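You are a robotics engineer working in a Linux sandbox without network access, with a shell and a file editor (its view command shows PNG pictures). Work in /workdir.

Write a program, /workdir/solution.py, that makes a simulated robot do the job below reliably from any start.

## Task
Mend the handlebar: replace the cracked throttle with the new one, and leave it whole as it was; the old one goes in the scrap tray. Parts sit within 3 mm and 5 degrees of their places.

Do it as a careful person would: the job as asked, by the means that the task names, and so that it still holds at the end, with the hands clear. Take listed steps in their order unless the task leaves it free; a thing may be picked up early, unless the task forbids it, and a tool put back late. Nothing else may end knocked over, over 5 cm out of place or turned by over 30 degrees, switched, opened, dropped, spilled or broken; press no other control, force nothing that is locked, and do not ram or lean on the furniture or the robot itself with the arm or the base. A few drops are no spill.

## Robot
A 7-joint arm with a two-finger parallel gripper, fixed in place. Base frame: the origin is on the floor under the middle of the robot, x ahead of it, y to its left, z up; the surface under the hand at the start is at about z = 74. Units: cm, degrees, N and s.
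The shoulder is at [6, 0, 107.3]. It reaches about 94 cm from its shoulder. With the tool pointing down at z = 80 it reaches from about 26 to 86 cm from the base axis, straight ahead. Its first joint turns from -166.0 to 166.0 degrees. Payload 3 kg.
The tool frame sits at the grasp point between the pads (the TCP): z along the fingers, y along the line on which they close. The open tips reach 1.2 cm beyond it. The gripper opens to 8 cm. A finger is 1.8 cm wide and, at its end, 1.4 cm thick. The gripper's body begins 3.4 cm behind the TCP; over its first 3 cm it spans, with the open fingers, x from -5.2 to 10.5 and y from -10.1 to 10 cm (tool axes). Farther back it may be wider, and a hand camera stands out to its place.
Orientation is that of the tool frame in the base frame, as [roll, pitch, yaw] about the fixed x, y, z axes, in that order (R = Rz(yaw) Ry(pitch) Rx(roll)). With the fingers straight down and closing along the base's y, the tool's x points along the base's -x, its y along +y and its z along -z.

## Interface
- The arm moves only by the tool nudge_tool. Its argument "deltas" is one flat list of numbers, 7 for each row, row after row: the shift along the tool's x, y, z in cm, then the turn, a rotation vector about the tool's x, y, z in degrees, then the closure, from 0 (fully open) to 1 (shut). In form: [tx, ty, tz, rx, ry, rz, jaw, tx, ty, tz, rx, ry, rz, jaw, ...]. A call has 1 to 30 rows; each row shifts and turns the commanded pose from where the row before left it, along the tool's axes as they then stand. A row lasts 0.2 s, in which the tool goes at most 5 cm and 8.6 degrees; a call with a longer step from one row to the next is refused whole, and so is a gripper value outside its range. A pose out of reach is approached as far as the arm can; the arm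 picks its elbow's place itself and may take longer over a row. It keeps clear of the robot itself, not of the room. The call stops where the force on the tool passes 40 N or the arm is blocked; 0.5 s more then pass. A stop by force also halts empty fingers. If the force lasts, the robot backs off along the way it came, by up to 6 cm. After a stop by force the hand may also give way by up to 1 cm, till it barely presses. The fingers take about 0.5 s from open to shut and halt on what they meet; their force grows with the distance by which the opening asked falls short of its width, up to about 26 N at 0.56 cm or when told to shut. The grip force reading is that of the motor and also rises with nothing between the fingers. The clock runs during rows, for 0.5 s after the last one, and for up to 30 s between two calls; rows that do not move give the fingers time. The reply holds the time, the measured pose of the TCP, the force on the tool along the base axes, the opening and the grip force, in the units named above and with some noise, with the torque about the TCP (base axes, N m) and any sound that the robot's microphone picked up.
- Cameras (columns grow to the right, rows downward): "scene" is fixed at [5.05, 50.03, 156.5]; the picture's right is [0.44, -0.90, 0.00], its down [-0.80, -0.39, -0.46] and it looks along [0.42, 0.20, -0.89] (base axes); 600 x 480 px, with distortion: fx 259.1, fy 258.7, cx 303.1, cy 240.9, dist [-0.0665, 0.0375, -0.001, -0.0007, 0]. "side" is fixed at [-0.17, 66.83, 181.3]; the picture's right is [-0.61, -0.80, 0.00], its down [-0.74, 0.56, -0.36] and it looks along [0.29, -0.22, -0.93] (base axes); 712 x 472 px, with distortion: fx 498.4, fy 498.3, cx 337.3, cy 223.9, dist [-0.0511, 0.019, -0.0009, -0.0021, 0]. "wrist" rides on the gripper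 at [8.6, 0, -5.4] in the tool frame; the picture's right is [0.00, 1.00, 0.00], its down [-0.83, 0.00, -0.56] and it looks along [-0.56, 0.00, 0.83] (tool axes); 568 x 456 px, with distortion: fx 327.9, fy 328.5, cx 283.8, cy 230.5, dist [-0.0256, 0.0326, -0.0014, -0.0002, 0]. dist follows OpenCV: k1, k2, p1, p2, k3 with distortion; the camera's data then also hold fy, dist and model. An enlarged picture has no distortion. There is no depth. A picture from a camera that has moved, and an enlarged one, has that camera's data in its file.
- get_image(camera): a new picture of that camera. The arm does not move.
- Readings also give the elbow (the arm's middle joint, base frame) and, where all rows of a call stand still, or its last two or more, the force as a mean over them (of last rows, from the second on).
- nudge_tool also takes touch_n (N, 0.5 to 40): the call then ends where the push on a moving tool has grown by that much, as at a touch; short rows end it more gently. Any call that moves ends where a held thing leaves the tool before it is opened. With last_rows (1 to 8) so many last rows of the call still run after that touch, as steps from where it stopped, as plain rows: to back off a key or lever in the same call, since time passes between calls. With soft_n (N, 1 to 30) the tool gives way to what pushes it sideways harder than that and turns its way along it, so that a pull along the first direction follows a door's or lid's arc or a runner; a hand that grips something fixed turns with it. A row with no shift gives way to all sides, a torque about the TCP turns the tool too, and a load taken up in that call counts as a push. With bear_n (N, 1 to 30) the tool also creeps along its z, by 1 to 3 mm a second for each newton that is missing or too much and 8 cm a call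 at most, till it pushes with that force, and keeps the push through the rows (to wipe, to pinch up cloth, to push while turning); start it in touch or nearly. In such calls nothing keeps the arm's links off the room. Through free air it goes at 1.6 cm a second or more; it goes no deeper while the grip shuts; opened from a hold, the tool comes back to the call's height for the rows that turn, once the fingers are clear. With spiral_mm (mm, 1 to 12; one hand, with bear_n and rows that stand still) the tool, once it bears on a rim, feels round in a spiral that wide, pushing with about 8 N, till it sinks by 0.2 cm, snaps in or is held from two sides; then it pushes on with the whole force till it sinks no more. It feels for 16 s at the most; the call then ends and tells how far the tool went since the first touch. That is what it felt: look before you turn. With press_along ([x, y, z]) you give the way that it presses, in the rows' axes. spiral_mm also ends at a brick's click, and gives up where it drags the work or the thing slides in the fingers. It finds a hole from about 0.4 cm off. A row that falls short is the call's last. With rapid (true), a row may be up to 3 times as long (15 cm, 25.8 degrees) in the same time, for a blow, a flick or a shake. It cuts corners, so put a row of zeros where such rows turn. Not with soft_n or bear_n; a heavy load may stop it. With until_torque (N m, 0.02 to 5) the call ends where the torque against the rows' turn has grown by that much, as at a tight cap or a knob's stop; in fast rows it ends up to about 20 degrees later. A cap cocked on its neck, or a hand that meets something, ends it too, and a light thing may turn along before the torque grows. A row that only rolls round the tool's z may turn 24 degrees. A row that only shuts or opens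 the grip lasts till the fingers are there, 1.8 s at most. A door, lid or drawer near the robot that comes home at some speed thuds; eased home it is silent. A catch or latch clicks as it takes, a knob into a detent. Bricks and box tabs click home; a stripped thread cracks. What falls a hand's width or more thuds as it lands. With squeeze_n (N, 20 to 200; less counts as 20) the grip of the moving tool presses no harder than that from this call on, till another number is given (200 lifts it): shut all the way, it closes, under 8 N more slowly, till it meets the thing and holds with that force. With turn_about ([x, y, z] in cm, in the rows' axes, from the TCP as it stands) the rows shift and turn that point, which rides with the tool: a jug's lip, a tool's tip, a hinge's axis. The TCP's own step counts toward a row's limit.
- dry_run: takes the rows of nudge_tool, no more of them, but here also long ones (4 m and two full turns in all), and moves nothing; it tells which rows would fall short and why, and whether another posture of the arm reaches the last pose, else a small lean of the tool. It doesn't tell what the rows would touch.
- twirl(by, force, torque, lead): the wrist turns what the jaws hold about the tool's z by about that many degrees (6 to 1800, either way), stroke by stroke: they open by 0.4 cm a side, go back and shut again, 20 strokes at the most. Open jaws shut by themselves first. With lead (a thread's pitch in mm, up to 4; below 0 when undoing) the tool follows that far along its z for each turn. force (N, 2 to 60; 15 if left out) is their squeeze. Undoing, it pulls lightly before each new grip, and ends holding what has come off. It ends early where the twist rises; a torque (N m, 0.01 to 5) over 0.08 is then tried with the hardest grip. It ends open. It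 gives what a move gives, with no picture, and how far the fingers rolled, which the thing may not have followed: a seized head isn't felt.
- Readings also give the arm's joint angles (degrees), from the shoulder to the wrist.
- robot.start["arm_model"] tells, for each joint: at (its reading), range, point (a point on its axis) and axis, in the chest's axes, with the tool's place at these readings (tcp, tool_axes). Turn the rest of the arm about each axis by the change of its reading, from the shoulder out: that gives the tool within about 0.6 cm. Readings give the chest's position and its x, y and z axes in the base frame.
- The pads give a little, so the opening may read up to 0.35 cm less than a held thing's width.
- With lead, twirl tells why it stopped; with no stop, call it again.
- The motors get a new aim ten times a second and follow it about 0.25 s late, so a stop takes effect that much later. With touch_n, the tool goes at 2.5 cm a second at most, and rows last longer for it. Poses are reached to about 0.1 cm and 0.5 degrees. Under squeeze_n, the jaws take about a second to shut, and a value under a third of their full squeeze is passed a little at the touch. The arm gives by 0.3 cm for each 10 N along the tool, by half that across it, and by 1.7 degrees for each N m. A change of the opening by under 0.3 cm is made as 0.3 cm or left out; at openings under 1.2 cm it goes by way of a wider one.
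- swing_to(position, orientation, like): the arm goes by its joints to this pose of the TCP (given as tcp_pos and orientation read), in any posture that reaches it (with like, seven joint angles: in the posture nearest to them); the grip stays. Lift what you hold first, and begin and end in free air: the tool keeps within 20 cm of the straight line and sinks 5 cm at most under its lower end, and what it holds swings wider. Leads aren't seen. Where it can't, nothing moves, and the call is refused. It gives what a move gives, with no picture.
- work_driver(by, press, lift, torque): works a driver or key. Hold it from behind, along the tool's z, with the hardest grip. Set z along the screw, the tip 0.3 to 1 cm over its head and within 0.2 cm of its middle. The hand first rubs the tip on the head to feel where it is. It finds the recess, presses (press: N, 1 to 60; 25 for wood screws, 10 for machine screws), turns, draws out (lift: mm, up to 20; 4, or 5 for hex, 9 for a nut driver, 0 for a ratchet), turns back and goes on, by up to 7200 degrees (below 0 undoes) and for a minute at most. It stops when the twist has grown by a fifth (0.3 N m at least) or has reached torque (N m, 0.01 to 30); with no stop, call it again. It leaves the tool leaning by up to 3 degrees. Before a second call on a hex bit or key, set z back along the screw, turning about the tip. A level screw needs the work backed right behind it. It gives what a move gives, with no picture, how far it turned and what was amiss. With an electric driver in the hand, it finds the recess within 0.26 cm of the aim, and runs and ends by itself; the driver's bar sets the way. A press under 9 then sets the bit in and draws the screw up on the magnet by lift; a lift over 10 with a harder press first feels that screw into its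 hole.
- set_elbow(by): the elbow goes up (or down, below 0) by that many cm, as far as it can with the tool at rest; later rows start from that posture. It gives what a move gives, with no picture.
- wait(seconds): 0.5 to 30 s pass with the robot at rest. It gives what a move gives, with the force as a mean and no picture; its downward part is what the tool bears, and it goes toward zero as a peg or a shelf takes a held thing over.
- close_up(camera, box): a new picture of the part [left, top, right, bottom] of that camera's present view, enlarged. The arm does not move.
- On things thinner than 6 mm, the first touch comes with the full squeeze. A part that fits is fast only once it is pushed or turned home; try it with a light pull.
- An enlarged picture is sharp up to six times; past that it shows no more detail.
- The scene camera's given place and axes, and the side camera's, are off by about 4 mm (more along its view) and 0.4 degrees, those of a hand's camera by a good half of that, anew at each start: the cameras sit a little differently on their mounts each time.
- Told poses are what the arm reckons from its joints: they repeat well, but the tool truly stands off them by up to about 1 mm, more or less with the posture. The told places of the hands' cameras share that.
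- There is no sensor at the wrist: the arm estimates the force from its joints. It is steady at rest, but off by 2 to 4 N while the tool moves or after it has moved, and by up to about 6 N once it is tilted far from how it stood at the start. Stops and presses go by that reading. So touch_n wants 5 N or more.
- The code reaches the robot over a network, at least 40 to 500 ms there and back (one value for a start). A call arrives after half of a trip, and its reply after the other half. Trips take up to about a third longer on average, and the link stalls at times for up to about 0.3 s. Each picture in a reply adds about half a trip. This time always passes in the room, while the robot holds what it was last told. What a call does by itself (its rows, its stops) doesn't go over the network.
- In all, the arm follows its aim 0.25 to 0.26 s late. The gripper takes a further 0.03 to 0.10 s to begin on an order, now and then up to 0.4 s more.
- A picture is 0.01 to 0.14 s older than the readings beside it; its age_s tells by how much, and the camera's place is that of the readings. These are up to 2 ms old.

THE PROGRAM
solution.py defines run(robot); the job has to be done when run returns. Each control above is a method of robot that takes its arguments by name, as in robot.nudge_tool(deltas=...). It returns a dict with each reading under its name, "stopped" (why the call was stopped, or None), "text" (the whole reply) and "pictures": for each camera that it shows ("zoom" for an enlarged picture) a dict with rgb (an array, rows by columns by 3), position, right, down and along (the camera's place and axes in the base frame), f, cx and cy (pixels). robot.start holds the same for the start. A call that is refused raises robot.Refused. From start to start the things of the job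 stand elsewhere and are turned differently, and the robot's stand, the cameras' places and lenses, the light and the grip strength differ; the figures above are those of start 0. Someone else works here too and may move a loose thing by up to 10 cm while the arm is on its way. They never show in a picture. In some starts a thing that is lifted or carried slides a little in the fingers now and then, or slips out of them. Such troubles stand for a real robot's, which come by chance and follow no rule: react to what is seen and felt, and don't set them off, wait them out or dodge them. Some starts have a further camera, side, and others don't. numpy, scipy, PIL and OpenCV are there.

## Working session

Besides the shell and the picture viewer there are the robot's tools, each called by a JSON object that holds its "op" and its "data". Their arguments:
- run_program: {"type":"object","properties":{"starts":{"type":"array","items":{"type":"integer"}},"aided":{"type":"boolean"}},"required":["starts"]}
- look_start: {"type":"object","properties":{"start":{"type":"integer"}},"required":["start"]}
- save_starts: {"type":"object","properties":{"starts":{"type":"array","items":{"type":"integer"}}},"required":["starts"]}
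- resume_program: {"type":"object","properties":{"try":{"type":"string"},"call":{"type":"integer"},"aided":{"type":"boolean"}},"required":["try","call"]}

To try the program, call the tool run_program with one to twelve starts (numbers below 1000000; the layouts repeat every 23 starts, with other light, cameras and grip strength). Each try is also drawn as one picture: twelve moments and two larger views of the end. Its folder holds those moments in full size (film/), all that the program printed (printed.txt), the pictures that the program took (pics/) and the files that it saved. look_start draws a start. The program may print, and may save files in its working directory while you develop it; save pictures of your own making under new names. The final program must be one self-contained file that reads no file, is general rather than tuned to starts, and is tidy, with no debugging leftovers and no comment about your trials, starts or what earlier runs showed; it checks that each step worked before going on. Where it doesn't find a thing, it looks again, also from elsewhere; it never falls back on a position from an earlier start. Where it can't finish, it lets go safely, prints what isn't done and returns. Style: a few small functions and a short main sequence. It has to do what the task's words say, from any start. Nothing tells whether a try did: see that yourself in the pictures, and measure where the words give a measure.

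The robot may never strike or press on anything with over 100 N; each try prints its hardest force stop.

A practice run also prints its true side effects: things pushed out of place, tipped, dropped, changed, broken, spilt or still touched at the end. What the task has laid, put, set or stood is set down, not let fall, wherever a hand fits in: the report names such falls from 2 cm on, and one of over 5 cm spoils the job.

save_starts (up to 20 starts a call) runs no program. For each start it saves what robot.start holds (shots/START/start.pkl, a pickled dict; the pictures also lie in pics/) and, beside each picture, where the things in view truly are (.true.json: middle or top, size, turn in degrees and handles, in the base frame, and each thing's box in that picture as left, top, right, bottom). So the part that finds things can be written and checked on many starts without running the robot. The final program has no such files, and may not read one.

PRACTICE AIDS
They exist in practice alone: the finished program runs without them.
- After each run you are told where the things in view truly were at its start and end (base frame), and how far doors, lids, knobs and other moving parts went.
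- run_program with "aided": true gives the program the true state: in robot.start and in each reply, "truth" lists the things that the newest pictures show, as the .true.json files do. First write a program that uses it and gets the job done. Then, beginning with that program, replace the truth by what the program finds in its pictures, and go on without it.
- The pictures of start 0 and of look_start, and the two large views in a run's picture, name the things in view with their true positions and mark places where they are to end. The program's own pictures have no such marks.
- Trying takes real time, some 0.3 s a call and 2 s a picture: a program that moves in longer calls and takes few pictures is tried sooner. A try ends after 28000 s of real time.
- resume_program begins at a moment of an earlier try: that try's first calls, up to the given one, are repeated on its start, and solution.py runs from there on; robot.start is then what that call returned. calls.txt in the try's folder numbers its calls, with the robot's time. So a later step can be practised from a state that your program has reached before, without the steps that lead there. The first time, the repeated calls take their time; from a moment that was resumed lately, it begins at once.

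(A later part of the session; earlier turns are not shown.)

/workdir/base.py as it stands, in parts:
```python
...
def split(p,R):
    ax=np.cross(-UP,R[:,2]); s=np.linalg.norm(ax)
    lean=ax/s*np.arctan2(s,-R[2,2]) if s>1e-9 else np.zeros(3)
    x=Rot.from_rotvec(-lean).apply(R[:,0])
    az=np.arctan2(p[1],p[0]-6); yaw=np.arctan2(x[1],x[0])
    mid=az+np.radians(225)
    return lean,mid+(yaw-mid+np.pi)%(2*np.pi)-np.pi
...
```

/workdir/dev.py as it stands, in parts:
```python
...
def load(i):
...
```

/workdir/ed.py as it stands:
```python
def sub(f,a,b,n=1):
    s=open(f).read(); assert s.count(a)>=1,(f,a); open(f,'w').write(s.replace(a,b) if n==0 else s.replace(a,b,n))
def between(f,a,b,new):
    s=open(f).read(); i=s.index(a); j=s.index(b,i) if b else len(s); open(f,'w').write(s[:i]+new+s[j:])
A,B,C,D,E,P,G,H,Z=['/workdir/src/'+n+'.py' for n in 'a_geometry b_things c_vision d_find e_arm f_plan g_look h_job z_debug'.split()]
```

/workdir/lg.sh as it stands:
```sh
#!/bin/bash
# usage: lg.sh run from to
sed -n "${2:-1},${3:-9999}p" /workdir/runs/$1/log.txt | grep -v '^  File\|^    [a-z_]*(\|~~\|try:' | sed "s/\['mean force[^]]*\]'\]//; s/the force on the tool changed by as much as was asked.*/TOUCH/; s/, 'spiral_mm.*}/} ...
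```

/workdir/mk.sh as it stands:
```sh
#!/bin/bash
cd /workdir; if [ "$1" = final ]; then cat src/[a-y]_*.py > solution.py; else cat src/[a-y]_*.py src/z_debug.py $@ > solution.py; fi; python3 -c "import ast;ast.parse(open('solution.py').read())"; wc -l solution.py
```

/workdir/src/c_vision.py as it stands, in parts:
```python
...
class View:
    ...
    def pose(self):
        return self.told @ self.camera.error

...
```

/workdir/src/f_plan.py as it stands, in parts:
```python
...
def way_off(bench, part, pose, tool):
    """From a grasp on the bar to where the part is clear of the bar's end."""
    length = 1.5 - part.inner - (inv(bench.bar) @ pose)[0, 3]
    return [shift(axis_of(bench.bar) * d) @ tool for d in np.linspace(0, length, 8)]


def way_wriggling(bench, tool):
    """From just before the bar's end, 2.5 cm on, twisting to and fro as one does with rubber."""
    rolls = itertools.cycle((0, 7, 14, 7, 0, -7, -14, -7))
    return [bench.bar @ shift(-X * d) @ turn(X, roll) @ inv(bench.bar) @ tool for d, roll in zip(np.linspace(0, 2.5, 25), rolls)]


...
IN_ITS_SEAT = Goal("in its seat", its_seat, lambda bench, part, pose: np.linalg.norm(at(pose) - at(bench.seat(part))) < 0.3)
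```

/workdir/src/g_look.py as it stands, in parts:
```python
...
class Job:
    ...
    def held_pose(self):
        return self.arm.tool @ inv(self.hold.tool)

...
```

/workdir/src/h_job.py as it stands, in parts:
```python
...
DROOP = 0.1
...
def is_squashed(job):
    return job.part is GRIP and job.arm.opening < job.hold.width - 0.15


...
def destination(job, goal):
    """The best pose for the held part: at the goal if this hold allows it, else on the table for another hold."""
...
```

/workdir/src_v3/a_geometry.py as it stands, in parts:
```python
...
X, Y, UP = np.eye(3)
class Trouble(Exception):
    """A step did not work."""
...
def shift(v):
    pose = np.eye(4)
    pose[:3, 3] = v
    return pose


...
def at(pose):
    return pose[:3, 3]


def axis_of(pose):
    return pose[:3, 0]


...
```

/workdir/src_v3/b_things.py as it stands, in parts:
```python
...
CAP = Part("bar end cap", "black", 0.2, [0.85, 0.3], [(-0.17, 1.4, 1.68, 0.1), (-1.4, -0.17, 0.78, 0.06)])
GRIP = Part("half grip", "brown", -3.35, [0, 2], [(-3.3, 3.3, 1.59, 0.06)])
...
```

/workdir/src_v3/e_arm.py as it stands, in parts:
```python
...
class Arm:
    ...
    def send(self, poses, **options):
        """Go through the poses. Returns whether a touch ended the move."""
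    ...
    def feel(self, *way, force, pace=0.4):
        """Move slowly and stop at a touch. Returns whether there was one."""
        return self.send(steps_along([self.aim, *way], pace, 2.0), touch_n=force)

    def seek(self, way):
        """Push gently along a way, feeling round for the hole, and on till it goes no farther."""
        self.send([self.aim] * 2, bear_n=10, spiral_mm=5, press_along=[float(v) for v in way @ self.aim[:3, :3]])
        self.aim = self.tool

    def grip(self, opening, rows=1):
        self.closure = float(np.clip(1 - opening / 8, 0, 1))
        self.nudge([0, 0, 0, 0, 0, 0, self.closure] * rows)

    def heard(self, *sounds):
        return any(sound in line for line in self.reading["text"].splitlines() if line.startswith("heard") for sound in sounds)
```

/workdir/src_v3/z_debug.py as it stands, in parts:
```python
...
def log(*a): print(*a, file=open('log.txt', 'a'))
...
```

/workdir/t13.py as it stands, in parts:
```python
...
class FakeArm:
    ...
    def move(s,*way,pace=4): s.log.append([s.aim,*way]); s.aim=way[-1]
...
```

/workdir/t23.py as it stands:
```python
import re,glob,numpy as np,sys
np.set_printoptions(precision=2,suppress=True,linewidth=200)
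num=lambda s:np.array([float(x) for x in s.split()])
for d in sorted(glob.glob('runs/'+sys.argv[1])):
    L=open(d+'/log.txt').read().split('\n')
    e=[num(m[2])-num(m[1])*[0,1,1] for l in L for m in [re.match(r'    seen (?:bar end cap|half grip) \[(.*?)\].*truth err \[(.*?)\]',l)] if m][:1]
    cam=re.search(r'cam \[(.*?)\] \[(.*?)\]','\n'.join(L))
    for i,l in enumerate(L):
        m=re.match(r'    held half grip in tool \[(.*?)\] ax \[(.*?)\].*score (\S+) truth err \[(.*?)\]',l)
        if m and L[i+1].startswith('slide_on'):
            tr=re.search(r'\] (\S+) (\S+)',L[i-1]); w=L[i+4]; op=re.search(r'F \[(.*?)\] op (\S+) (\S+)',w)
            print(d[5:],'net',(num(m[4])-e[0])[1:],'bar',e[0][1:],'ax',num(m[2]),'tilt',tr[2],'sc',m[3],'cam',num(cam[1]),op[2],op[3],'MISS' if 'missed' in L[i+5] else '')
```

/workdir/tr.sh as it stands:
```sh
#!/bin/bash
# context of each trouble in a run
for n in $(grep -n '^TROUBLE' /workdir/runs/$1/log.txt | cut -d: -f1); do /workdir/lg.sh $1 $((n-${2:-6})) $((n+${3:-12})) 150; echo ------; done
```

View /workdir/m1.png

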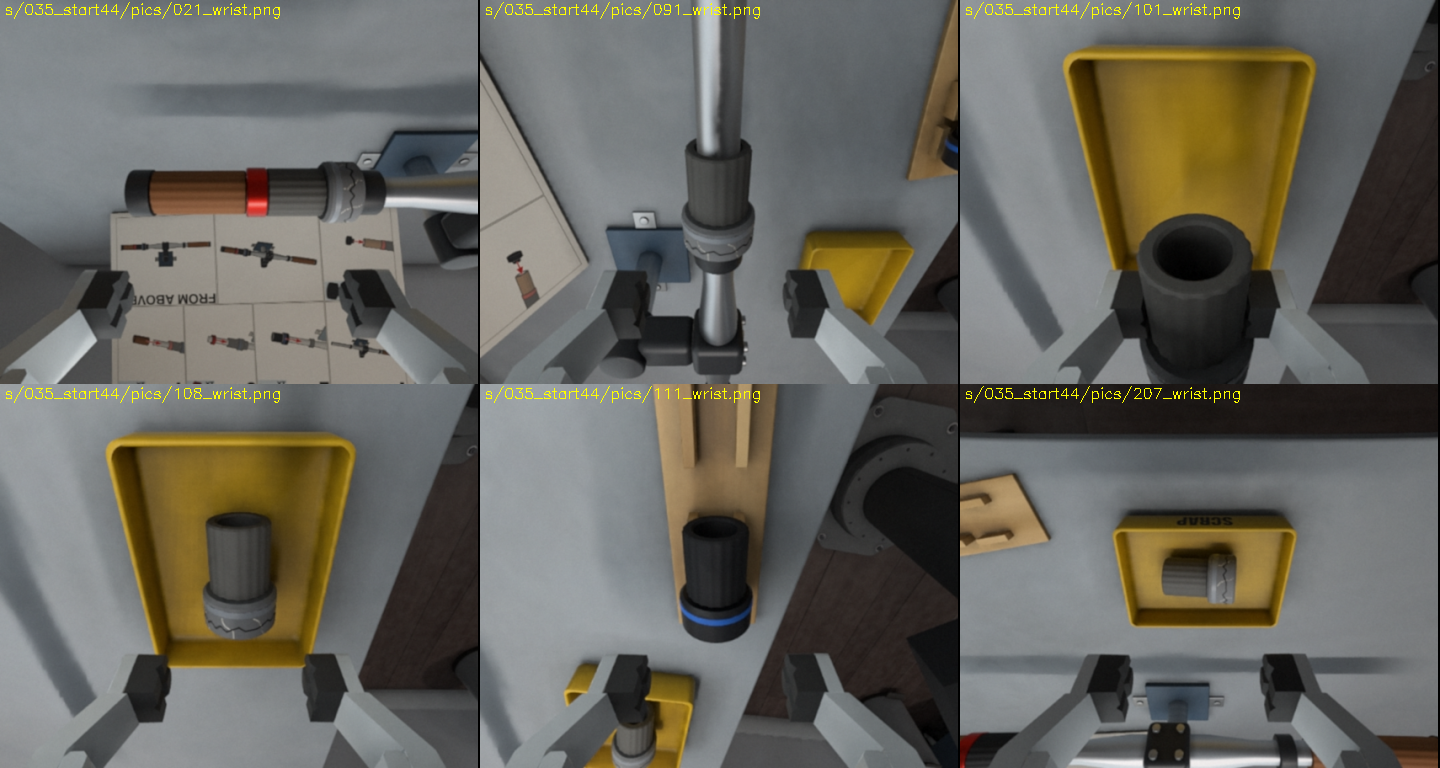

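```bash
cd /workdir && ./tr.sh 035_start31 12 14 | cut -c1-165 | head -34; grep -n MOVED runs/035_*/log.txt | cut -c1-170
```

```text
  #76 163s tcp [-13.12  -5.94   0.2 ] err [-0.05  0.12  0.08] F [-0.  1.  1.] op 3.4 24.7  
check_hold
      true in tool [-1.89 -0.03 -0.02] 74.0 64
    held cracked throttle in tool [-1.97  0.   -0.09] ax [0.98 0.01 0.18] at [-13.28  -7.58  -0.87] ax[0.07 0.9  0.43] score 0.79 truth err [ 0.04 -0.
set_down 
  #78 165s tcp [-14.08  -3.4   -3.41] err [ 0.01 -0.01  0.  ] F [-2.  1.  2.] op 3.4 24.7  
  #79 167s tcp [-14.54  -2.25  -5.  ] err [-0.01 -0.04 -0.03] F [-1. -0.  2.] op 3.4 24.7 {'touch_n': 8} 
  #80 169s tcp [-14.59  -2.17  -5.75] err [-0.05  0.04  0.82] F [-2.  1.  1.] op 3.4 24.8 {'touch_n': 5} ['stopped in row 7: TOUCH
let_go
  #81 170s tcp [-14.59  -2.17  -5.75] err [0. 0. 0.] F [-2.  1.  1.] op 5.1 0.1  
  #82 172s tcp [-13.12  -6.03   0.03] err [ 0.03 -0.03 -0.07] F [-2.  2. -0.] op 5.1 0.1  
check_part cracked throttle
TROUBLE the cracked throttle is not where it was
    seen cracked throttle [-14.73  -3.81  -6.83] ax[0.05 0.9  0.44] score 0.24 truth err [-0.19 -2.9   1.14]
get_clear
  #84 174s tcp [-11.66  -9.89   6.  ] err [ 0.02 -0.03  0.12] F [-2.  3.  0.] op 5.1 0.0  
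survey cracked throttle
  #85 181s tcp [-13.84 -11.84  22.8 ] err [ 0.02  0.03 -0.08] F [ 0.  2. -1.] op 5.1 0.1  
  #86 182s tcp [-13.98 -11.97  23.98] err [ 0.02  0.03 -0.02] F [1. 1. 0.] op 5.1 0.1  
  #88 184s tcp [  2.02 -16.57  22.55] err [-0.04  0.05 -0.06] F [-0.  2.  1.] op 5.1 0.1  
  #90 188s tcp [ 6.93 -7.98 19.39] err [-0.09 -0.    0.05] F [0. 1. 2.] op 5.1 0.0  
find_part cracked throttle  
  #92 213s tcp [-10.02  -0.88   7.43] err [ 0.11 -0.04 -0.06] F [-1.  1.  1.] op 5.1 0.0  
  #94 217s tcp [-14.5   -6.61   7.03] err [ 0.02 -0.   -0.01] F [-1.  2.  0.] op 5.1 0.0  
    seen cracked throttle [-14.57  -0.92  -7.98] ax[ 0.05  0.99 -0.12] score 0.82 truth err [-0.03 -0.01 -0.01]
    bar [62.3  38.95 84.49] [ 0.71 -0.71  0.  ] cam [ 0.19 -0.08  0.16] [0.02 0.12 0.07] [('parts rest', '[ -3.7  -18.57 -10.59] ax[ 1.    0.09 -0.  ]
pick_up new throttle 
------
    bar [62.3  38.95 84.49] [ 0.71 -0.71  0.  ] cam [ 0.19 -0.08  0.16] [0.02 0.12 0.07] [('parts rest', '[ -3.7  -18.57 -10.59] ax[ 1.    0.09 -0.  ]
pick_up new throttle 
  #96 220s tcp [-14.53  -6.61   7.01] err [-0.03 -0.   -0.02] F [-0.  2.  0.] op 5.1 0.1  
  #97 224s tcp [-14.33 -19.53   0.37] err [ 0.01 -0.02 -0.01] F [-2.  2.  2.] op 5.1 0.1  
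check_part new throttle
    seen new throttle [-15.   -19.54  -7.1 ] ax[1.   0.09 0.  ] score 0.98 truth err [-0.07  0.04  0.07]
```

```bash
cd /workdir && n=$(grep -n 'held half grip' runs/035_start48/log.txt | sed -n 2p | cut -d: -f1); ./lg.sh 035_start48 $n $((n+42)) 165; python3 - <<'EOF'
import pickle,glob
S=set()
for f in glob.glob('/workdir/shots/*/start.pkl'):
    s=pickle.load(open(f,'rb')); S.add((tuple(s['chest position']),tuple(s['arm_model']['joints'][1]['point']) if 'joints' in s['arm_model'] else str(s['arm_model'].keys())))
print(len(glob.glob('/workdir/shots/*/start.pkl')),S)
EOF
```

```text
    held half grip in tool [-0.07  0.12  0.22] ax [1.   0.   0.02] at [ 7.85 -0.13  2.57] ax[ 1.   -0.   -0.02] score 0.81 truth err [-0.05 -0.12  0.13]
slide_on 
  #134 303s tcp [4.84 0.07 0.28] err [-0.03 -0.06  0.06] F [ 1.  1. -2.] op 2.79 5.5  
  #135 304s tcp [3.88 0.22 0.16] err [ 0.01  0.1  -0.06] F [ 0. -1.  1.] op 2.79 5.3  
  #136 310s tcp [1.51 0.1  0.17] err [ 0.33 -0.12  0.01] F [ 6. -2. -0.] op 3.13 23.1  
  #137 311s tcp [1.49 0.11 0.18] err [ 0.31 -0.12  0.02] F [ 4. -4.  0.] op 3.09 40.7  
  #138 312s tcp [0.99 0.06 0.27] err [ 4.18 -0.16  0.1 ] F [-2. -6.  3.] op 3.09 41.0 {'touch_n': 15} ['stopped in row 4: TOUCH
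  #139 314s tcp [0.99 0.05 0.28] err [ 4.44 -0.01  0.01] F [ 1. -6.  4.] op 3.09 40.8 {'touch_n': 10} ['stopped in row 5: TOUCH
let_go
  #140 316s tcp [0.98 0.06 0.29] err [-0.01  0.01  0.01] F [ 0. -0. -1.] op 4.79 0.1  
  #141 318s tcp [0.82 0.21 7.45] err [ 0.03  0.2  -0.13] F [-1.  2.  1.] op 4.79 0.0  
check_part half grip
    seen half grip [ 1.66 -0.    0.05] ax[ 1.   -0.    0.01] score 0.96 truth err [ 0.07 -0.05  0.27]
pick_up half grip 
  #143 320s tcp [0.86 0.2  7.46] err [ 0.04 -0.01  0.01] F [-0.  1.  1.] op 4.79 0.0  
  #144 321s tcp [ 1.57 -0.05  7.56] err [-0.01 -0.01 -0.08] F [-0.  1.  0.] op 4.79 0.1  
check_part half grip
    seen half grip [1.65 0.02 0.03] ax[ 1.   -0.    0.01] score 0.98 truth err [ 0.05 -0.03  0.26]
  #146 323s tcp [1.56 0.01 5.21] err [-0.03  0.02  0.08] F [-1.  0.  1.] op 4.79 0.1  
  #147 326s tcp [1.61 0.04 0.32] err [-0.03  0.02 -0.01] F [-0.  1.  0.] op 4.79 0.1 {'touch_n': 8} 
  #148 327s tcp [1.62 0.01 0.32] err [-0.02 -0.   -0.01] F [0. 1. 0.] op 3.09 42.1  
  #149 329s tcp [ 4.82 -0.03  0.31] err [ 0.02 -0.04 -0.02] F [ 1. -1. -0.] op 3.09 42.1  
  #150 331s tcp [7.83 0.08 2.78] err [ 0.01  0.08 -0.02] F [-0.  1. -0.] op 3.09 41.9  
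check_hold
      true in tool [-0.06 -0.05  0.54] -176.0 95
    held half grip in tool [-0.1   0.09  0.46] ax [1.   0.01 0.05] at [ 7.72 -0.02  2.32] ax[ 1.   -0.01 -0.06] score 0.85 truth err [-0.04 -0.14  0.08]
slide_on 
  #152 333s tcp [4.88 0.05 0.48] err [ 0.   -0.04  0.01] F [-0.  0.  0.] op 3.09 41.6  
  #153 334s tcp [3.88 0.16 0.43] err [ 0.01  0.06 -0.04] F [-0. -1. -0.] op 3.09 41.6  
  #154 340s tcp [1.3  0.13 0.42] err [ 0.12 -0.02 -0.01] F [ 1. -4.  0.] op 3.09 41.5  
  #155 340s tcp [1.3  0.13 0.42] err [ 0.12 -0.02 -0.01] F [ 1. -4.  1.] op 3.09 42.2  
  #156 343s tcp [-2.65  0.08  0.5 ] err [ 0.34 -0.08  0.07] F [ 5. -6.  2.] op 3.09 42.0 {'touch_n': 15} 
  #157 346s tcp [-3.39  0.09  0.51] err [ 1.43 -0.06  0.08] F [ 2. -2.  3.] op 3.09 42.3 {'touch_n': 10} ['stopped in row 9: TOUCH
let_go
  #158 347s tcp [-3.42  0.19  0.36] err [-0.04  0.09 -0.15] F [1. 2. 0.] op 4.79 0.3  
  #159 349s tcp [-3.8   0.16  7.68] err [-0.    0.11 -0.12] F [ 0.  2. -0.] op 4.79 0.1  
check_part half grip
    seen half grip [-3.42  0.    0.02] ax[ 1.   -0.01  0.01] score 0.80 truth err [ 0.01 -0.11  0.02]
pick_up bar end cap 
  #161 350s tcp [-3.78  0.16  7.65] err [ 0.01  0.   -0.03] F [ 1. -0.  0.] op 5.07 0.1  
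  #162 353s tcp [ 19.64 -21.51   0.42] err [0.14 0.12 0.04] F [-1.  1.  1.] op 5.07 0.0  
check_part bar end cap
    seen bar end cap [ 18.67 -21.44  -7.2 ] ax[ 0.94 -0.35 -0.01] score 0.84 truth err [-0.1  -0.08  0.11]
40 {((0.02, -0.0, 107.3), "dict_keys(['at', 'range', 'point', 'axis', 'slides', 'tcp', 'tool_axes'])"), ((-0.01, 0.01, 107.3), "dict_keys(['at', 'range', 'point', 'axis', 'slides', 'tcp', 'tool_axes'])"), ((0.01, 0.0, 107.31), "dict_keys(['at', 'range', 'point', 'axis', 'slides', 'tcp', 'tool_axes'])"), ((0.01, 0.02, 107.3), "dict_keys(['at', 'range', 'point', 'axis', 'slides', 'tcp', 'tool_axes'])"), ((0.01, 0.0, 107.29), "dict_keys(['at', 'range', 'point', 'axis', 'slides', 'tcp', 'tool_axes'])"), ((0.02, 0.01, 107.3), "dict_keys(['at', 'range', 'point', 'axis', 'slides', 'tcp', 'tool_axes'])"), ((0.02, -0.0, 107.29), "dict_keys(['at', 'range', 'point', 'axis', 'slides', 'tcp', 'tool_axes'])"), ((0.0, 0.0, 107.28), "dict_keys(['at', 'range', 'point', 'axis', 'slides', 'tcp', 'tool_axes'])"), ((-0.01, 0.0, 107.3), "dict_keys(['at', 'range', 'point', 'axis', 'slides', 'tcp', 'tool_axes'])"), ((-0.0, -0.01, 107.3), "dict_keys(['at', 'range', 'point', 'axis', 'slides', 'tcp', 'tool_axes'])"), ((0.0, -0.01, 107.29), "dict_keys(['at', 'range', 'point', 'axis', 'slides', 'tcp', 'tool_axes'])"), ((0.01, -0.0, 107.3), "dict_keys(['at', 'range', 'point', 'axis', 'slides', 'tcp', 'tool_axes'])"), ((-0.0, 0.0, 107.31), "dict_keys(['at', 'range', 'point', 'axis', 'slides', 'tcp', 'tool_axes'])"), ((-0.01, -0.01, 107.3), "dict_keys(['at', 'range', 'point', 'axis', 'slides', 'tcp', 'tool_axes'])"), ((-0.02, -0.01, 107.31), "dict_keys(['at', 'range', 'point', 'axis', 'slides', 'tcp', 'tool_axes'])"), ((0.0, -0.02, 107.3), "dict_keys(['at', 'range', 'point', 'axis', 'slides',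 'tcp', 'tool_axes'])"), ((-0.0, 0.01, 107.3), "dict_keys(['at', 'range', 'point', 'axis', 'slides', 'tcp', 'tool_axes'])"), ((-0.02, -0.01, 107.29), "dict_keys(['at', 'range', 'point', 'axis', 'slides', 'tcp', 'tool_axes'])"), ((-0.01, -0.0, 107.28), "dict_keys(['at', 'range', 'point', 'axis', 'slides', 'tcp', 'tool_axes'])"), ((0.01, 0.01, 107.29), "dict_keys(['at', 'range', 'point', 'axis', 'slides', 'tcp', 'tool_axes'])"), ((0.0, -0.0, 107.3), "dict_keys(['at', 'range', 'point', 'axis', 'slides', 'tcp', 'tool_axes'])"), ((0.0, 0.01, 107.27), "dict_keys(['at', 'range', 'point', 'axis', 'slides', 'tcp', 'tool_axes'])"), ((0.0, 0.01, 107.29), "dict_keys(['at', 'range', 'point', 'axis', 'slides', 'tcp', 'tool_axes'])"), ((-0.0, 0.01, 107.31), "dict_keys(['at', 'range', 'point', 'axis', 'slides', 'tcp', 'tool_axes'])"), ((0.01, 0.0, 107.32), "dict_keys(['at', 'range', 'point', 'axis', 'slides', 'tcp', 'tool_axes'])"), ((0.01, 0.01, 107.3), "dict_keys(['at', 'range', 'point', 'axis', 'slides', 'tcp', 'tool_axes'])")}
```

```bash
cd /workdir && python3 - <<'EOF'
import re,glob,numpy as np
for d in sorted(glob.glob('/workdir/runs/03[25]_*')):
    L=open(d+'/log.txt').read().split('\n')
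    for i,l in enumerate(L):
        m=re.match(r'    held half grip in tool \[(.*?)\]',l)
        if m and L[i+1].startswith('slide_on') and 'missed' not in L[i+5]:
            dx=float(m[1].split()[0]); s=''
            for w in L[i+4:i+8]:
                k=re.search(r'tcp \[(.*?)\] err.* F \[(.*?)\] op (\S+) (\S+)',w)
                if k: s+=' | %5.2f F[%s] %s%s'%(float(k[1].split()[0])+dx,k[2].replace('.','').replace('  ',' '),k[4],'*' if 'stopped' in w else '')
            print(d[-11:],'%.1f'%dx,s)
EOF
```

```text
032_start32 -0.1  |  1.23 F[1 3 3] 20.2 |  1.22 F[1 1 2] 43.0 | -2.79 F[4 1 4] 41.8 | -3.85 F[3 1 2] 42.2*
032_start33 -2.3  |  1.19 F[ 1 -2 -2] 17.5 |  1.28 F[-0 -0 -2] 30.7 |  1.01 F[ 2 1 -1] 31.5* |  1.00 F[ 2 -0 -1] 31.0*
032_start33 -0.2  |  0.84 F[ 0 -0 -1] 31.2 |  0.86 F[-0 -0 -0] 31.4 | -2.99 F[ 3 -2 3] 30.9 | -3.64 F[2 0 1] 30.6*
032_start34 -0.0  |  1.15 F[-2 3 1] 22.3 |  1.28 F[-1 1 1] 38.4 | -2.92 F[ 4 4 -0] 38.4 | -3.68 F[2 1 2] 37.8*
032_start35 -0.1  |  1.22 F[ 3 0 -2] 17.3 |  1.22 F[ 3 -0 -1] 29.0 | -2.81 F[7 1 1] 28.3 | -3.50 F[4 2 2] 28.8*
032_start36 -2.2  |  1.45 F[-1 -2 2] 23.4 |  1.47 F[-1 -1 2] 41.0 | -1.32 F[-1 -3 3] 40.9* | -1.44 F[-2 -3 1] 41.0*
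032_start36 -0.1  |  1.20 F[-1 2 2] 42.6 |  1.22 F[-2 1 3] 42.1 | -2.88 F[3 3 2] 41.7 | -3.54 F[3 1 0] 41.5*
032_start37 -2.1  |  1.24 F[ 1 3 -0] 20.4 |  1.24 F[ 0 2 -0] 35.7 | -0.13 F[-9 -1 1] 35.7* | -0.11 F[1 2 2] 35.2*
032_start37 -0.1  |  1.18 F[-1 0 -2] 36.0 |  1.27 F[-1 -0 -2] 35.6 | -2.99 F[2 1 4] 36.5 | -3.46 F[0 1 2] 36.0*
032_start38 0.0  |  1.26 F[ 0 1 -0] 14.2 |  1.26 F[-1 0 1] 31.0 | -2.79 F[ 4 -0 2] 30.8 | -3.54 F[ 2 -1 2] 31.0*
032_start39 0.0  |  1.29 F[5 3 1] 18.0 |  1.28 F[3 4 1] 41.5 |  0.02 F[-5 1 2] 42.0* |  0.01 F[3 1 3] 41.6*
032_start39 0.1  |  1.19 F[1 2 0] 42.2 |  1.23 F[1 1 0] 41.8 | -2.93 F[1 4 1] 42.5 | -3.38 F[2 2 1] 42.7*
032_start41 0.0  |  1.18 F[ 2 -0 4] 20.1 |  1.18 F[1 1 1] 39.9 |  0.58 F[0 1 2] 40.0* |  0.56 F[1 1 1] 39.6*
032_start41 -0.1  |  1.14 F[ 3 -5 2] 41.0 |  1.13 F[ 1 -4 2] 40.6 | -2.77 F[ 3 -6 3] 41.3 | -3.49 F[ 1 -4 3] 40.9*
032_start42 -0.1  |  1.21 F[ 2 2 -1] 14.3 |  1.20 F[ 1 1 -1] 31.8 | -2.76 F[5 4 2] 31.9 | -3.59 F[ 3 -0 2] 31.5*
032_start43 -0.1  |  1.14 F[0 1 1] 13.6 |  1.24 F[-1 3 1] 24.9 | -2.76 F[ 5 -0 3] 24.0 | -3.92 F[2 0 3] 24.2*
035_start15 -0.2  |  1.18 F[ 1 -2 -1] 23.2 |  1.16 F[ 1 -1 -1] 36.7 | -2.95 F[ 5 -3 1] 36.3 | -3.47 F[ 3 -2 0] 35.9*
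035_start20 -0.1  |  1.18 F[-0 2 1] 16.7 |  1.20 F[-0 2 1] 24.8 | -2.78 F[-0 -0 -0] 24.0 | -3.55 F[-1 0 -1] 25.0*
035_start31 -0.1  |  1.21 F[3 1 0] 16.4 |  1.21 F[1 0 2] 24.6 |  1.02 F[0 1 1] 24.3* |  1.01 F[0 1 0] 25.2*
035_start31 -0.1  |  1.00 F[0 2 1] 25.2 |  1.01 F[-0 2 2] 25.1 | -2.80 F[3 0 0] 24.6 | -3.45 F[2 2 1] 24.5*
035_start40 -0.0  |  1.21 F[1 0 1] 17.3 |  1.21 F[ 1 -1 2] 32.0 | -2.73 F[ 2 -1 6] 31.8 | -3.61 F[1 0 3] 31.9*
035_start44 0.0  |  1.13 F[ 2 1 -0] 18.7 |  1.12 F[1 2 0] 31.9 | -2.85 F[4 2 1] 32.1 | -3.50 F[3 1 1] 32.5*
035_start45 0.1  |  1.17 F[-0 1 1] 14.2 |  1.18 F[-0 1 0] 23.6 | -2.82 F[3 1 2] 24.1 | -3.88 F[1 1 1] 23.7*
035_start46 -0.1  |  1.25 F[ 3 1 -2] 11.8 |  1.23 F[ 2 1 -1] 23.1 | -2.70 F[ 4 -0 4] 23.4 | -3.62 F[ 3 -0 2] 23.9*
035_start47 -0.1  |  1.21 F[ 1 -2 -1] 17.9 |  1.21 F[ 1 -1 -1] 27.7 | -2.58 F[ 4 -4 2] 27.2 | -4.04 F[ 1 -1 -0] 26.4*
035_start48 -0.1  |  1.44 F[ 6 -2 -0] 23.1 |  1.42 F[ 4 -4 0] 40.7 |  0.92 F[-2 -6 3] 41.0* |  0.92 F[ 1 -6 4] 40.8*
035_start48 -0.1  |  1.20 F[ 1 -4 0] 41.5 |  1.20 F[ 1 -4 1] 42.2 | -2.75 F[ 5 -6 2] 42.0 | -3.49 F[ 2 -2 3] 42.3*
035_start49 -0.1  |  1.32 F[5 0 2] 17.0 |  1.29 F[5 0 2] 30.7 | -3.01 F[ 1 -4 6] 29.9 | -3.89 F[3 0 3] 30.1*
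035_start50 -0.1  |  1.20 F[ 1 -0 -2] 21.4 |  1.20 F[ 1 0 -2] 33.7 | -2.94 F[ 1 1 -1] 34.7 | -3.79 F[ 3 1 -1] 34.0*
/035_start9 -0.0  |  1.13 F[-2 -0 -3] 19.9 |  1.20 F[-1 -1 -2] 31.7 | -2.75 F[ 3 -2 -0] 31.4 | -3.74 F[ 0 -0 1] 31.6*
```

```bash
cd /workdir && python3 - <<'EOF'
from ed import *
between(H,"def slide_on(","def destination(",'''def short_of(job, pose):
    """How far the held part still has to go along the bar."""
    return (at(job.held_pose()) - at(pose)) @ axis_of(job.bench.bar)


def push(job, pose, beyond, force, pace):
    """Push the held part along the bar to so far beyond a pose. Returns whether it was stopped."""
    return job.arm.feel(shift(-(short_of(job, pose) + beyond) * axis_of(job.bench.bar)) @ job.arm.aim, force=force, pace=pace)


def snap_in(job, pose):
    if not job.arm.heard("snap", "click"):
        push(job, pose, 2, force=30, pace=0.15)
        if not job.arm.heard("snap", "click"):
            raise Trouble("the cap has not snapped in")


def push_home(job, pose):
    """Slide a threaded part on, twisting it where it sticks, till it meets the one before."""
    job.arm.grip(0)
    for _ in range(4):
        if short_of(job, pose) > 0.6 and push(job, pose, -0.4, force=15, pace=0.5) and short_of(job, pose) > 1:
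            job.arm.send(way_wriggling(job.bench, job.arm.aim)[:9])
    if not push(job, pose, 1.2, force=10, pace=0.15):
        job.arm.move(job.arm.tool)


def slide_on(job, pose):
    """Thread the part on to the bar, or the cap into it, and bring it to a pose."""
    arm, bench, part = job.arm, job.bench, job.part
    out, homeward = axis_of(bench.bar), IN_ITS_SEAT.holds_at(bench, part, pose)
    before = way_off(bench, part, pose, pose @ job.hold.tool)[-1]
    arm.move(before, pace=1)
    arm.move(shift(-out) @ before, pace=0.5)
    start = short_of(job, pose)
    if part is GRIP:
        arm.send(way_wriggling(bench, shift(DROOP * UP - 0.2 * out) @ arm.aim))
    elif homeward or push(job, pose, 0, force=8, pace=0.15):
        arm.seek(-out)
    if short_of(job, pose) > start - 1 or (is_squashed(job) and arm.opening < job.firm_opening + 0.1):
        raise Trouble(f"the {part.name} has missed the bar")
    if homeward:
        (snap_in if part is CAP else push_home)(job, pose)


''')
EOF
./mk.sh
```

```text
1331 solution.py
```

{"op": "run_program", "data": {"starts": [48,33,37,39,41,36,45,50], "aided": true}}

```text
start 48: the program ran to its end; ended at 398 s after 168 calls; force stops 0; side effects: none; picture: runs/036_start48/film.png
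truly, at the start (base frame, cm): new throttle middle [45.9, 16.9, 77.3], turned -65.0 degrees; spacer collar middle [53.6, 26.5, 84.5], turned 45.0 degrees; half grip middle [56.4, 23.6, 84.5], turned 135.0 degrees; bar end cap middle [58.9, 21.1, 84.5], turned 135.0 degrees; cracked throttle middle [50.8, 29.3, 84.5], turned -45.0 degrees; scrap tray top [52.7, 32.7, 74.4], turned 101.0 degrees; blue plug middle [3.2, 66.3, 74.6], turned -45.0 degrees
truly, at the end (base frame, cm): new throttle middle [50.8, 29.3, 84.5], turned -135.0 degrees; spacer collar middle [53.5, 26.5, 84.5], turned -135.0 degrees; half grip middle [56.4, 23.7, 84.5], turned 45.0 degrees; bar end cap middle [58.9, 21.1, 84.5], turned 45.0 degrees; cracked throttle middle [52.8, 32.5, 76.5], turned -142.0 degrees; scrap tray top [52.7, 32.7, 74.4], turned 101.0 degrees; scrap tray middle [52.7, 32.7, 75.5], turned 101.0 degrees; parts rest middle [50.6, 6.6, 75.0], turned -65.0 degrees; leaflet middle [77.7, 46.0, 87.3], turned -45.0 degrees

start 33: the program ran to its end; ended at 370 s after 180 calls; force stops 0; side effects: none; picture: runs/036_start33/film.png
truly, at the start (base frame, cm): new throttle middle [49.8, 39.7, 77.3], turned -28.0 degrees; spacer collar middle [60.6, 40.6, 84.5], turned 45.0 degrees; half grip middle [63.5, 37.8, 84.5], turned 135.0 degrees; bar end cap middle [66.0, 35.3, 84.5], turned 135.0 degrees; cracked throttle middle [57.9, 43.4, 84.5], turned -45.0 degrees; scrap tray top [33.3, 46.0, 74.4], turned -45.0 degrees; scrap tray middle [33.3, 46.0, 75.5], turned -45.0 degrees
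truly, at the end (base frame, cm): new throttle middle [57.8, 43.4, 84.5], turned -135.0 degrees; spacer collar middle [60.6, 40.6, 84.5], turned -135.0 degrees; half grip middle [63.4, 37.8, 84.5], turned 45.0 degrees; bar end cap middle [66.0, 35.3, 84.5], turned 45.0 degrees; cracked throttle middle [33.5, 45.4, 76.5], turned 125.0 degrees; scrap tray top [33.3, 46.0, 74.4], turned -45.0 degrees; scrap tray middle [33.3, 46.0, 75.5], turned -45.0 degrees; parts rest middle [59.8, 34.5, 75.0], turned -27.0 degrees

start 37: the program ran to its end; ended at 421 s after 183 calls; force stops 0; side effects: none; picture: runs/036_start37/film.png
truly, at the start (base frame, cm): new throttle middle [18.1, 46.4, 77.3], turned -8.0 degrees; spacer collar middle [29.1, 56.6, 84.5], turned 90.0 degrees; half grip middle [33.2, 56.6, 84.5], turned -180.0 degrees; bar end cap middle [36.7, 56.6, 84.5], turned -180.0 degrees; cracked throttle middle [25.2, 56.6, 84.5], turned 0.0 degrees; scrap tray top [23.9, 60.2, 74.4], turned -25.0 degrees; parts rest middle [29.3, 44.9, 75.0], turned -8.0 degrees
truly, at the end (base frame, cm): new throttle middle [25.2, 56.6, 84.5], turned -90.0 degrees; spacer collar middle [29.1, 56.6, 84.5], turned 90.0 degrees; half grip middle [33.1, 56.6, 84.5], turned -90.0 degrees; bar end cap middle [36.7, 56.6, 84.5], turned -90.0 degrees; cracked throttle middle [24.0, 59.1, 76.5], turned 78.0 degrees; scrap tray top [23.9, 60.2, 74.4], turned -25.0 degrees; scrap tray middle [23.9, 60.2, 75.5], turned -25.0 degrees; parts rest middle [29.2, 44.8, 75.0], turned -8.0 degrees; leaflet middle [24.6, 83.9, 87.3], turned 8.0 degrees

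start 39: the program ran to its end; ended at 391 s after 182 calls; force stops 0; side effects: none; picture: runs/036_start39/film.png
truly, at the start (base frame, cm): new throttle middle [62.4, 8.2, 77.3], turned -81.0 degrees; spacer collar middle [66.6, 5.9, 84.5], turned 0.0 degrees; half grip middle [66.6, 1.9, 84.5], turned 90.0 degrees; bar end cap middle [66.6, -1.7, 84.5], turned 90.0 degrees; cracked throttle middle [66.6, 9.8, 84.5], turned -90.0 degrees; scrap tray top [51.1, 29.0, 74.4], turned -90.0 degrees; scrap tray middle [51.1, 29.0, 75.5], turned -90.0 degrees
truly, at the end (base frame, cm): new throttle middle [66.6, 9.8, 84.5], turned -180.0 degrees; spacer collar middle [66.6, 5.9, 84.5], turned -180.0 degrees; half grip middle [66.6, 1.9, 84.5], turned 0.0 degrees; bar end cap middle [66.6, -1.7, 84.5], turned 0.0 degrees; cracked throttle middle [50.6, 29.0, 76.5], turned -34.0 degrees; scrap tray top [51.1, 29.0, 74.4], turned -90.0 degrees; scrap tray middle [51.1, 29.0, 75.5], turned -90.0 degrees; parts rest middle [64.4, -2.9, 75.0], turned -80.0 degrees

start 41: the program ran to its end; ended at 375 s after 171 calls; force stops 0; side effects: none; picture: runs/036_start41/film.png
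truly, at the start (base frame, cm): new throttle middle [39.1, 31.4, 77.3], turned -57.0 degrees; spacer collar middle [46.5, 40.6, 84.5], turned 45.0 degrees; half grip middle [49.3, 37.8, 84.5], turned 135.0 degrees; bar end cap middle [51.8, 35.3, 84.5], turned 135.0 degrees; cracked throttle middle [43.7, 43.4, 84.5], turned -45.0 degrees; scrap tray top [19.2, 46.0, 74.4], turned -45.0 degrees; parts rest middle [45.3, 22.0, 75.0], turned -57.0 degrees; scrap tray middle [19.2, 46.0, 75.5], turned -45.0 degrees
truly, at the end (base frame, cm): new throttle middle [43.7, 43.4, 84.5], turned -135.0 degrees; spacer collar middle [46.5, 40.7, 84.5], turned -135.0 degrees; half grip middle [49.3, 37.8, 84.5], turned -135.0 degrees; bar end cap middle [51.8, 35.3, 84.5], turned 45.0 degrees; cracked throttle middle [19.4, 45.4, 76.5], turned 95.0 degrees; scrap tray top [19.2, 46.0, 74.4], turned -45.0 degrees; scrap tray middle [19.2, 46.0, 75.5], turned -45.0 degrees; parts rest middle [45.2, 21.9, 75.0], turned -57.0 degrees

start 36: the program ran to its end; ended at 379 s after 184 calls; force stops 0; side effects: none; picture: runs/036_start36/film.png
truly, at the start (base frame, cm): new throttle middle [38.5, 41.3, 77.3], turned -25.0 degrees; spacer collar middle [50.0, 44.2, 84.5], turned 45.0 degrees; half grip middle [52.9, 41.3, 84.5], turned 135.0 degrees; bar end cap middle [55.4, 38.8, 84.5], turned 135.0 degrees; cracked throttle middle [47.2, 46.9, 84.5], turned -45.0 degrees; scrap tray top [22.7, 49.6, 74.4], turned -45.0 degrees
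truly, at the end (base frame, cm): new throttle middle [47.2, 46.9, 84.5], turned -135.0 degrees; spacer collar middle [50.0, 44.2, 84.5], turned -135.0 degrees; half grip middle [52.8, 41.3, 84.5], turned -135.0 degrees; bar end cap middle [55.4, 38.8, 84.5], turned -135.0 degrees; cracked throttle middle [22.5, 49.1, 76.5], turned 50.0 degrees; scrap tray top [22.7, 49.6, 74.4], turned -45.0 degrees; scrap tray middle [22.7, 49.6, 75.5], turned -45.0 degrees; parts rest middle [48.7, 36.5, 75.0], turned -25.0 degrees

start 45: the program ran to its end; ended at 494 s after 205 calls; force stops 0; side effects: none; picture: runs/036_start45/film.png
truly, at the start (base frame, cm): new throttle middle [69.0, -9.0, 77.3], turned -105.0 degrees; spacer collar middle [76.6, -9.1, 84.5], turned 0.0 degrees; half grip middle [76.6, -13.1, 84.5], turned 90.0 degrees; bar end cap middle [76.6, -16.7, 84.5], turned 90.0 degrees; cracked throttle middle [76.6, -5.2, 84.5], turned -90.0 degrees; scrap tray top [61.1, 14.0, 74.4], turned -90.0 degrees; scrap tray middle [61.1, 14.0, 75.5], turned -90.0 degrees
truly, at the end (base frame, cm): new throttle middle [76.6, -5.2, 84.5], turned -180.0 degrees; spacer collar middle [76.6, -9.1, 84.5], turned 0.0 degrees; half grip middle [76.6, -13.1, 84.5], turned 180.0 degrees; bar end cap middle [76.6, -16.7, 84.5], turned 179.0 degrees; cracked throttle middle [60.6, 13.8, 76.5], turned -21.0 degrees; scrap tray top [61.1, 14.0, 74.4], turned -90.0 degrees; scrap tray middle [61.1, 14.0, 75.5], turned -90.0 degrees; parts rest middle [66.0, -20.0, 75.0], turned -105.0 degrees

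start 50: the program ran to its end; ended at 499 s after 199 calls; force stops 0; side effects: none; picture: runs/036_start50/film.png
truly, at the start (base frame, cm): new throttle middle [51.5, -41.4, 77.3], turned -122.0 degrees; spacer collar middle [54.8, -53.6, 84.5], turned -45.0 degrees; half grip middle [51.9, -56.4, 84.5], turned 45.0 degrees; bar end cap middle [49.4, -58.9, 84.5], turned 45.0 degrees; cracked throttle middle [57.5, -50.8, 84.5], turned -135.0 degrees; scrap tray top [60.2, -26.2, 74.4], turned -135.0 degrees; scrap tray middle [60.2, -26.2, 75.5], turned -135.0 degrees
truly, at the end (base frame, cm): new throttle middle [57.6, -50.8, 84.5], turned 135.0 degrees; spacer collar middle [54.8, -53.5, 84.5], turned -45.0 degrees; half grip middle [51.9, -56.4, 84.5], turned -45.0 degrees; bar end cap middle [49.4, -58.9, 84.5], turned -44.0 degrees; cracked throttle middle [59.7, -26.3, 76.5], turned 36.0 degrees; scrap tray top [60.2, -26.2, 74.4], turned -135.0 degrees; scrap tray middle [60.2, -26.2, 75.5], turned -135.0 degrees; parts rest middle [45.5, -51.0, 75.0], turned -122.0 degrees
Going over it again: the half grip is not where it was
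```

```bash
cd /workdir && ./tr.sh 036_start50 22 16 | cut -c1-160; python3 t23.py '036_*' | cut -c1-150; grep -c "touch_n': 15} \['stopped" runs/036_*/log.txt; grep -c pick_up runs/036_*/log.txt
```

```text
  #145 349s tcp [ 6.46 -6.36 -6.85] err [ 0.08  0.01 -0.03] F [-2.  1. -0.] op 2.83 5.4  
  #146 351s tcp [ 6.36 -6.38 -4.04] err [ 0.05  0.   -0.02] F [-0.  1. -1.] op 2.83 5.6  
  #147 356s tcp [ 7.82 -0.03  2.77] err [ 0.02  0.01 -0.02] F [-0.  1. -3.] op 2.83 5.6  
check_hold
      true in tool [-0.08 -0.03  0.5 ] 53.0 92
    held half grip in tool [-0.16 -0.02  0.27] ax [ 1.   -0.    0.02] at [7.66 0.03 2.51] ax[ 1.    0.01 -0.02] score 0.90 truth err [-0.08 -0.04  0.2
slide_on 
  #149 358s tcp [ 5.   -0.15  0.26] err [ 0.05 -0.09 -0.01] F [-1.  0.  1.] op 2.83 5.0  
  #150 360s tcp [3.89 0.01 0.37] err [-0.06  0.06  0.09] F [-2. -0.  0.] op 2.83 5.0  
  #151 366s tcp [ 1.35 -0.04  0.45] err [ 0.16 -0.04 -0.02] F [ 2. -3.  1.] op 3.1 20.3  
  #152 368s tcp [ 1.34 -0.02  0.45] err [ 0.15 -0.03 -0.02] F [ 1. -5.  1.] op 3.08 34.4  
  #153 369s tcp [ 1.04 -0.07  0.48] err [ 3.98 -0.08  0.01] F [-1. -7.  1.] op 3.08 34.0 {'touch_n': 15} ['stopped in row 4: TOUCH
  #154 372s tcp [ 0.87 -0.08  0.56] err [ 0.67 -0.01  0.08] F [ 8. -2. -0.] op 3.08 34.1  
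  #155 374s tcp [ 0.3  -0.1   0.63] err [ 3.77 -0.03  0.15] F [-4. -6.  1.] op 3.08 34.0 {'touch_n': 15} ['stopped in row 4: TOUCH
  #156 376s tcp [ 0.23 -0.09  0.66] err [0.76 0.01 0.03] F [ 5. -4.  3.] op 3.08 34.9  
  #157 379s tcp [-2.84 -0.07  0.71] err [0.73 0.03 0.08] F [ 4. -5.  4.] op 3.08 34.3 {'touch_n': 15} 
  #158 382s tcp [-4.49 -0.05  0.67] err [0.64 0.05 0.04] F [ 5. -5.  3.] op 3.08 33.7 {'touch_n': 10} 
  #159 383s tcp [-4.48 -0.05  0.67] err [0.01 0.01 0.  ] F [-5. -8.  4.] op 3.08 34.1  
let_go
  #160 385s tcp [-4.48 -0.05  0.61] err [ 0.    0.   -0.06] F [-2. -0.  0.] op 4.78 0.0  
  #161 387s tcp [-4.24 -0.78  7.68] err [ 0.43  0.13 -0.23] F [-1.  0. -1.] op 4.78 0.1  
check_part half grip
TROUBLE the half grip is not where it was
    seen half grip [-4.63  0.01  0.4 ] ax[ 1.   -0.01  0.  ] score 0.45 truth err [-1.49  0.07  0.44]
get_clear
  #163 390s tcp [-4.33 -1.72 14.92] err [ 0.09 -0.06  0.  ] F [ 1.  0. -2.] op 4.78 0.1  
survey half grip
  #164 394s tcp [-14.18 -11.93  24.08] err [-0.18  0.07  0.08] F [ 1.  1. -1.] op 4.78 0.1  
  #166 396s tcp [  2.02 -16.55  22.58] err [ 0.06  0.11 -0.03] F [-2.  2.  0.] op 4.78 0.1  
  #168 401s tcp [ 7.04 -7.97 19.3 ] err [ 0.08  0.   -0.  ] F [-1. -1. -1.] op 4.78 0.1  
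find_part half grip  
  #170 408s tcp [ 1.17  0.08 15.63] err [-0.01  0.05  0.08] F [-1. -1.  1.] op 4.78 0.0  
  #172 412s tcp [-3.26 -5.79 15.02] err [-0.03 -0.01 -0.1 ] F [-1.  1.  0.] op 4.78 0.1  
    seen half grip [-3.15  0.03  0.  ] ax[1. 0. 0.] score 0.88 truth err [-0.01  0.09  0.04]
    bar [ 49.62 -58.77  84.53] [-0.71 -0.71 -0.  ] cam [ 0.27 -0.08 -0.66] [-0.06  0.02  0.07] [('parts rest', '[ -2.65  -8.4  -10.56] ax[0.97 0.22 0.
pick_up bar end cap 
  #174 414s tcp [-3.26 -5.79 15.02] err [0. 0. 0.] F [-1.  1.  0.] op 4.78 0.1  
  #175 419s tcp [11.36 -5.2   0.54] err [0.04 0.02 0.09] F [-2. -0. -0.] op 4.78 0.0  
check_part bar end cap
------
036_start33 net [0.03 0.14] bar [-0.04 -0.03] ax [1.   0.   0.01] tilt 92 sc 0.84 cam [ 0.16 -0.01 -0.28] 3.1 18.2 
036_start36 net [0.05 0.16] bar [-0.1  -0.04] ax [ 1.   -0.01  0.01] tilt 92 sc 0.80 cam [ 0.09 -0.02 -0.43] 3.12 22.9 
036_start37 net [0.04 0.09] bar [ 0.02 -0.04] ax [1.   0.01 0.02] tilt 92 sc 0.90 cam [-0.08 -0.03 -0.25] 3.1 21.0 
036_start39 net [0.07 0.1 ] bar [0.04 0.04] ax [ 1.    0.   -0.01] tilt 92 sc 0.94 cam [ 0.1   0.31 -0.32] 3.09 18.8 
036_start41 net [-0.03  0.16] bar [-0.01  0.  ] ax [ 1.   -0.    0.01] tilt 91 sc 0.99 cam [-0.17 -0.   -0.2 ] 3.1 23.7 
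036_start45 net [0.03 0.09] bar [0.02 0.11] ax [ 1.   -0.    0.03] tilt 92 sc 0.87 cam [ 0.12  0.11 -0.2 ] 3.02 9.6 
036_start45 net [0.02 0.06] bar [0.02 0.11] ax [ 1.   -0.    0.01] tilt 91 sc 0.92 cam [ 0.12  0.11 -0.2 ] 3.11 24.1 
036_start48 net [-0.02  0.12] bar [-0.04  0.04] ax [1.   0.   0.01] tilt 92 sc 0.87 cam [ 0.03 -0.03  0.  ] 3.09 24.3 
036_start50 net [-0.1   0.19] bar [0.06 0.03] ax [ 1.   -0.    0.02] tilt 92 sc 0.90 cam [ 0.27 -0.08 -0.66] 3.1 20.3 
runs/036_start33/log.txt:0
runs/036_start36/log.txt:1
runs/036_start37/log.txt:0
runs/036_start39/log.txt:0
runs/036_start41/log.txt:0
runs/036_start45/log.txt:0
runs/036_start48/log.txt:0
runs/036_start50/log.txt:2
runs/036_start33/log.txt:9
runs/036_start36/log.txt:9
runs/036_start37/log.txt:9
runs/036_start39/log.txt:9
runs/036_start41/log.txt:8
runs/036_start45/log.txt:10
runs/036_start48/log.txt:8
runs/036_start50/log.txt:9
```

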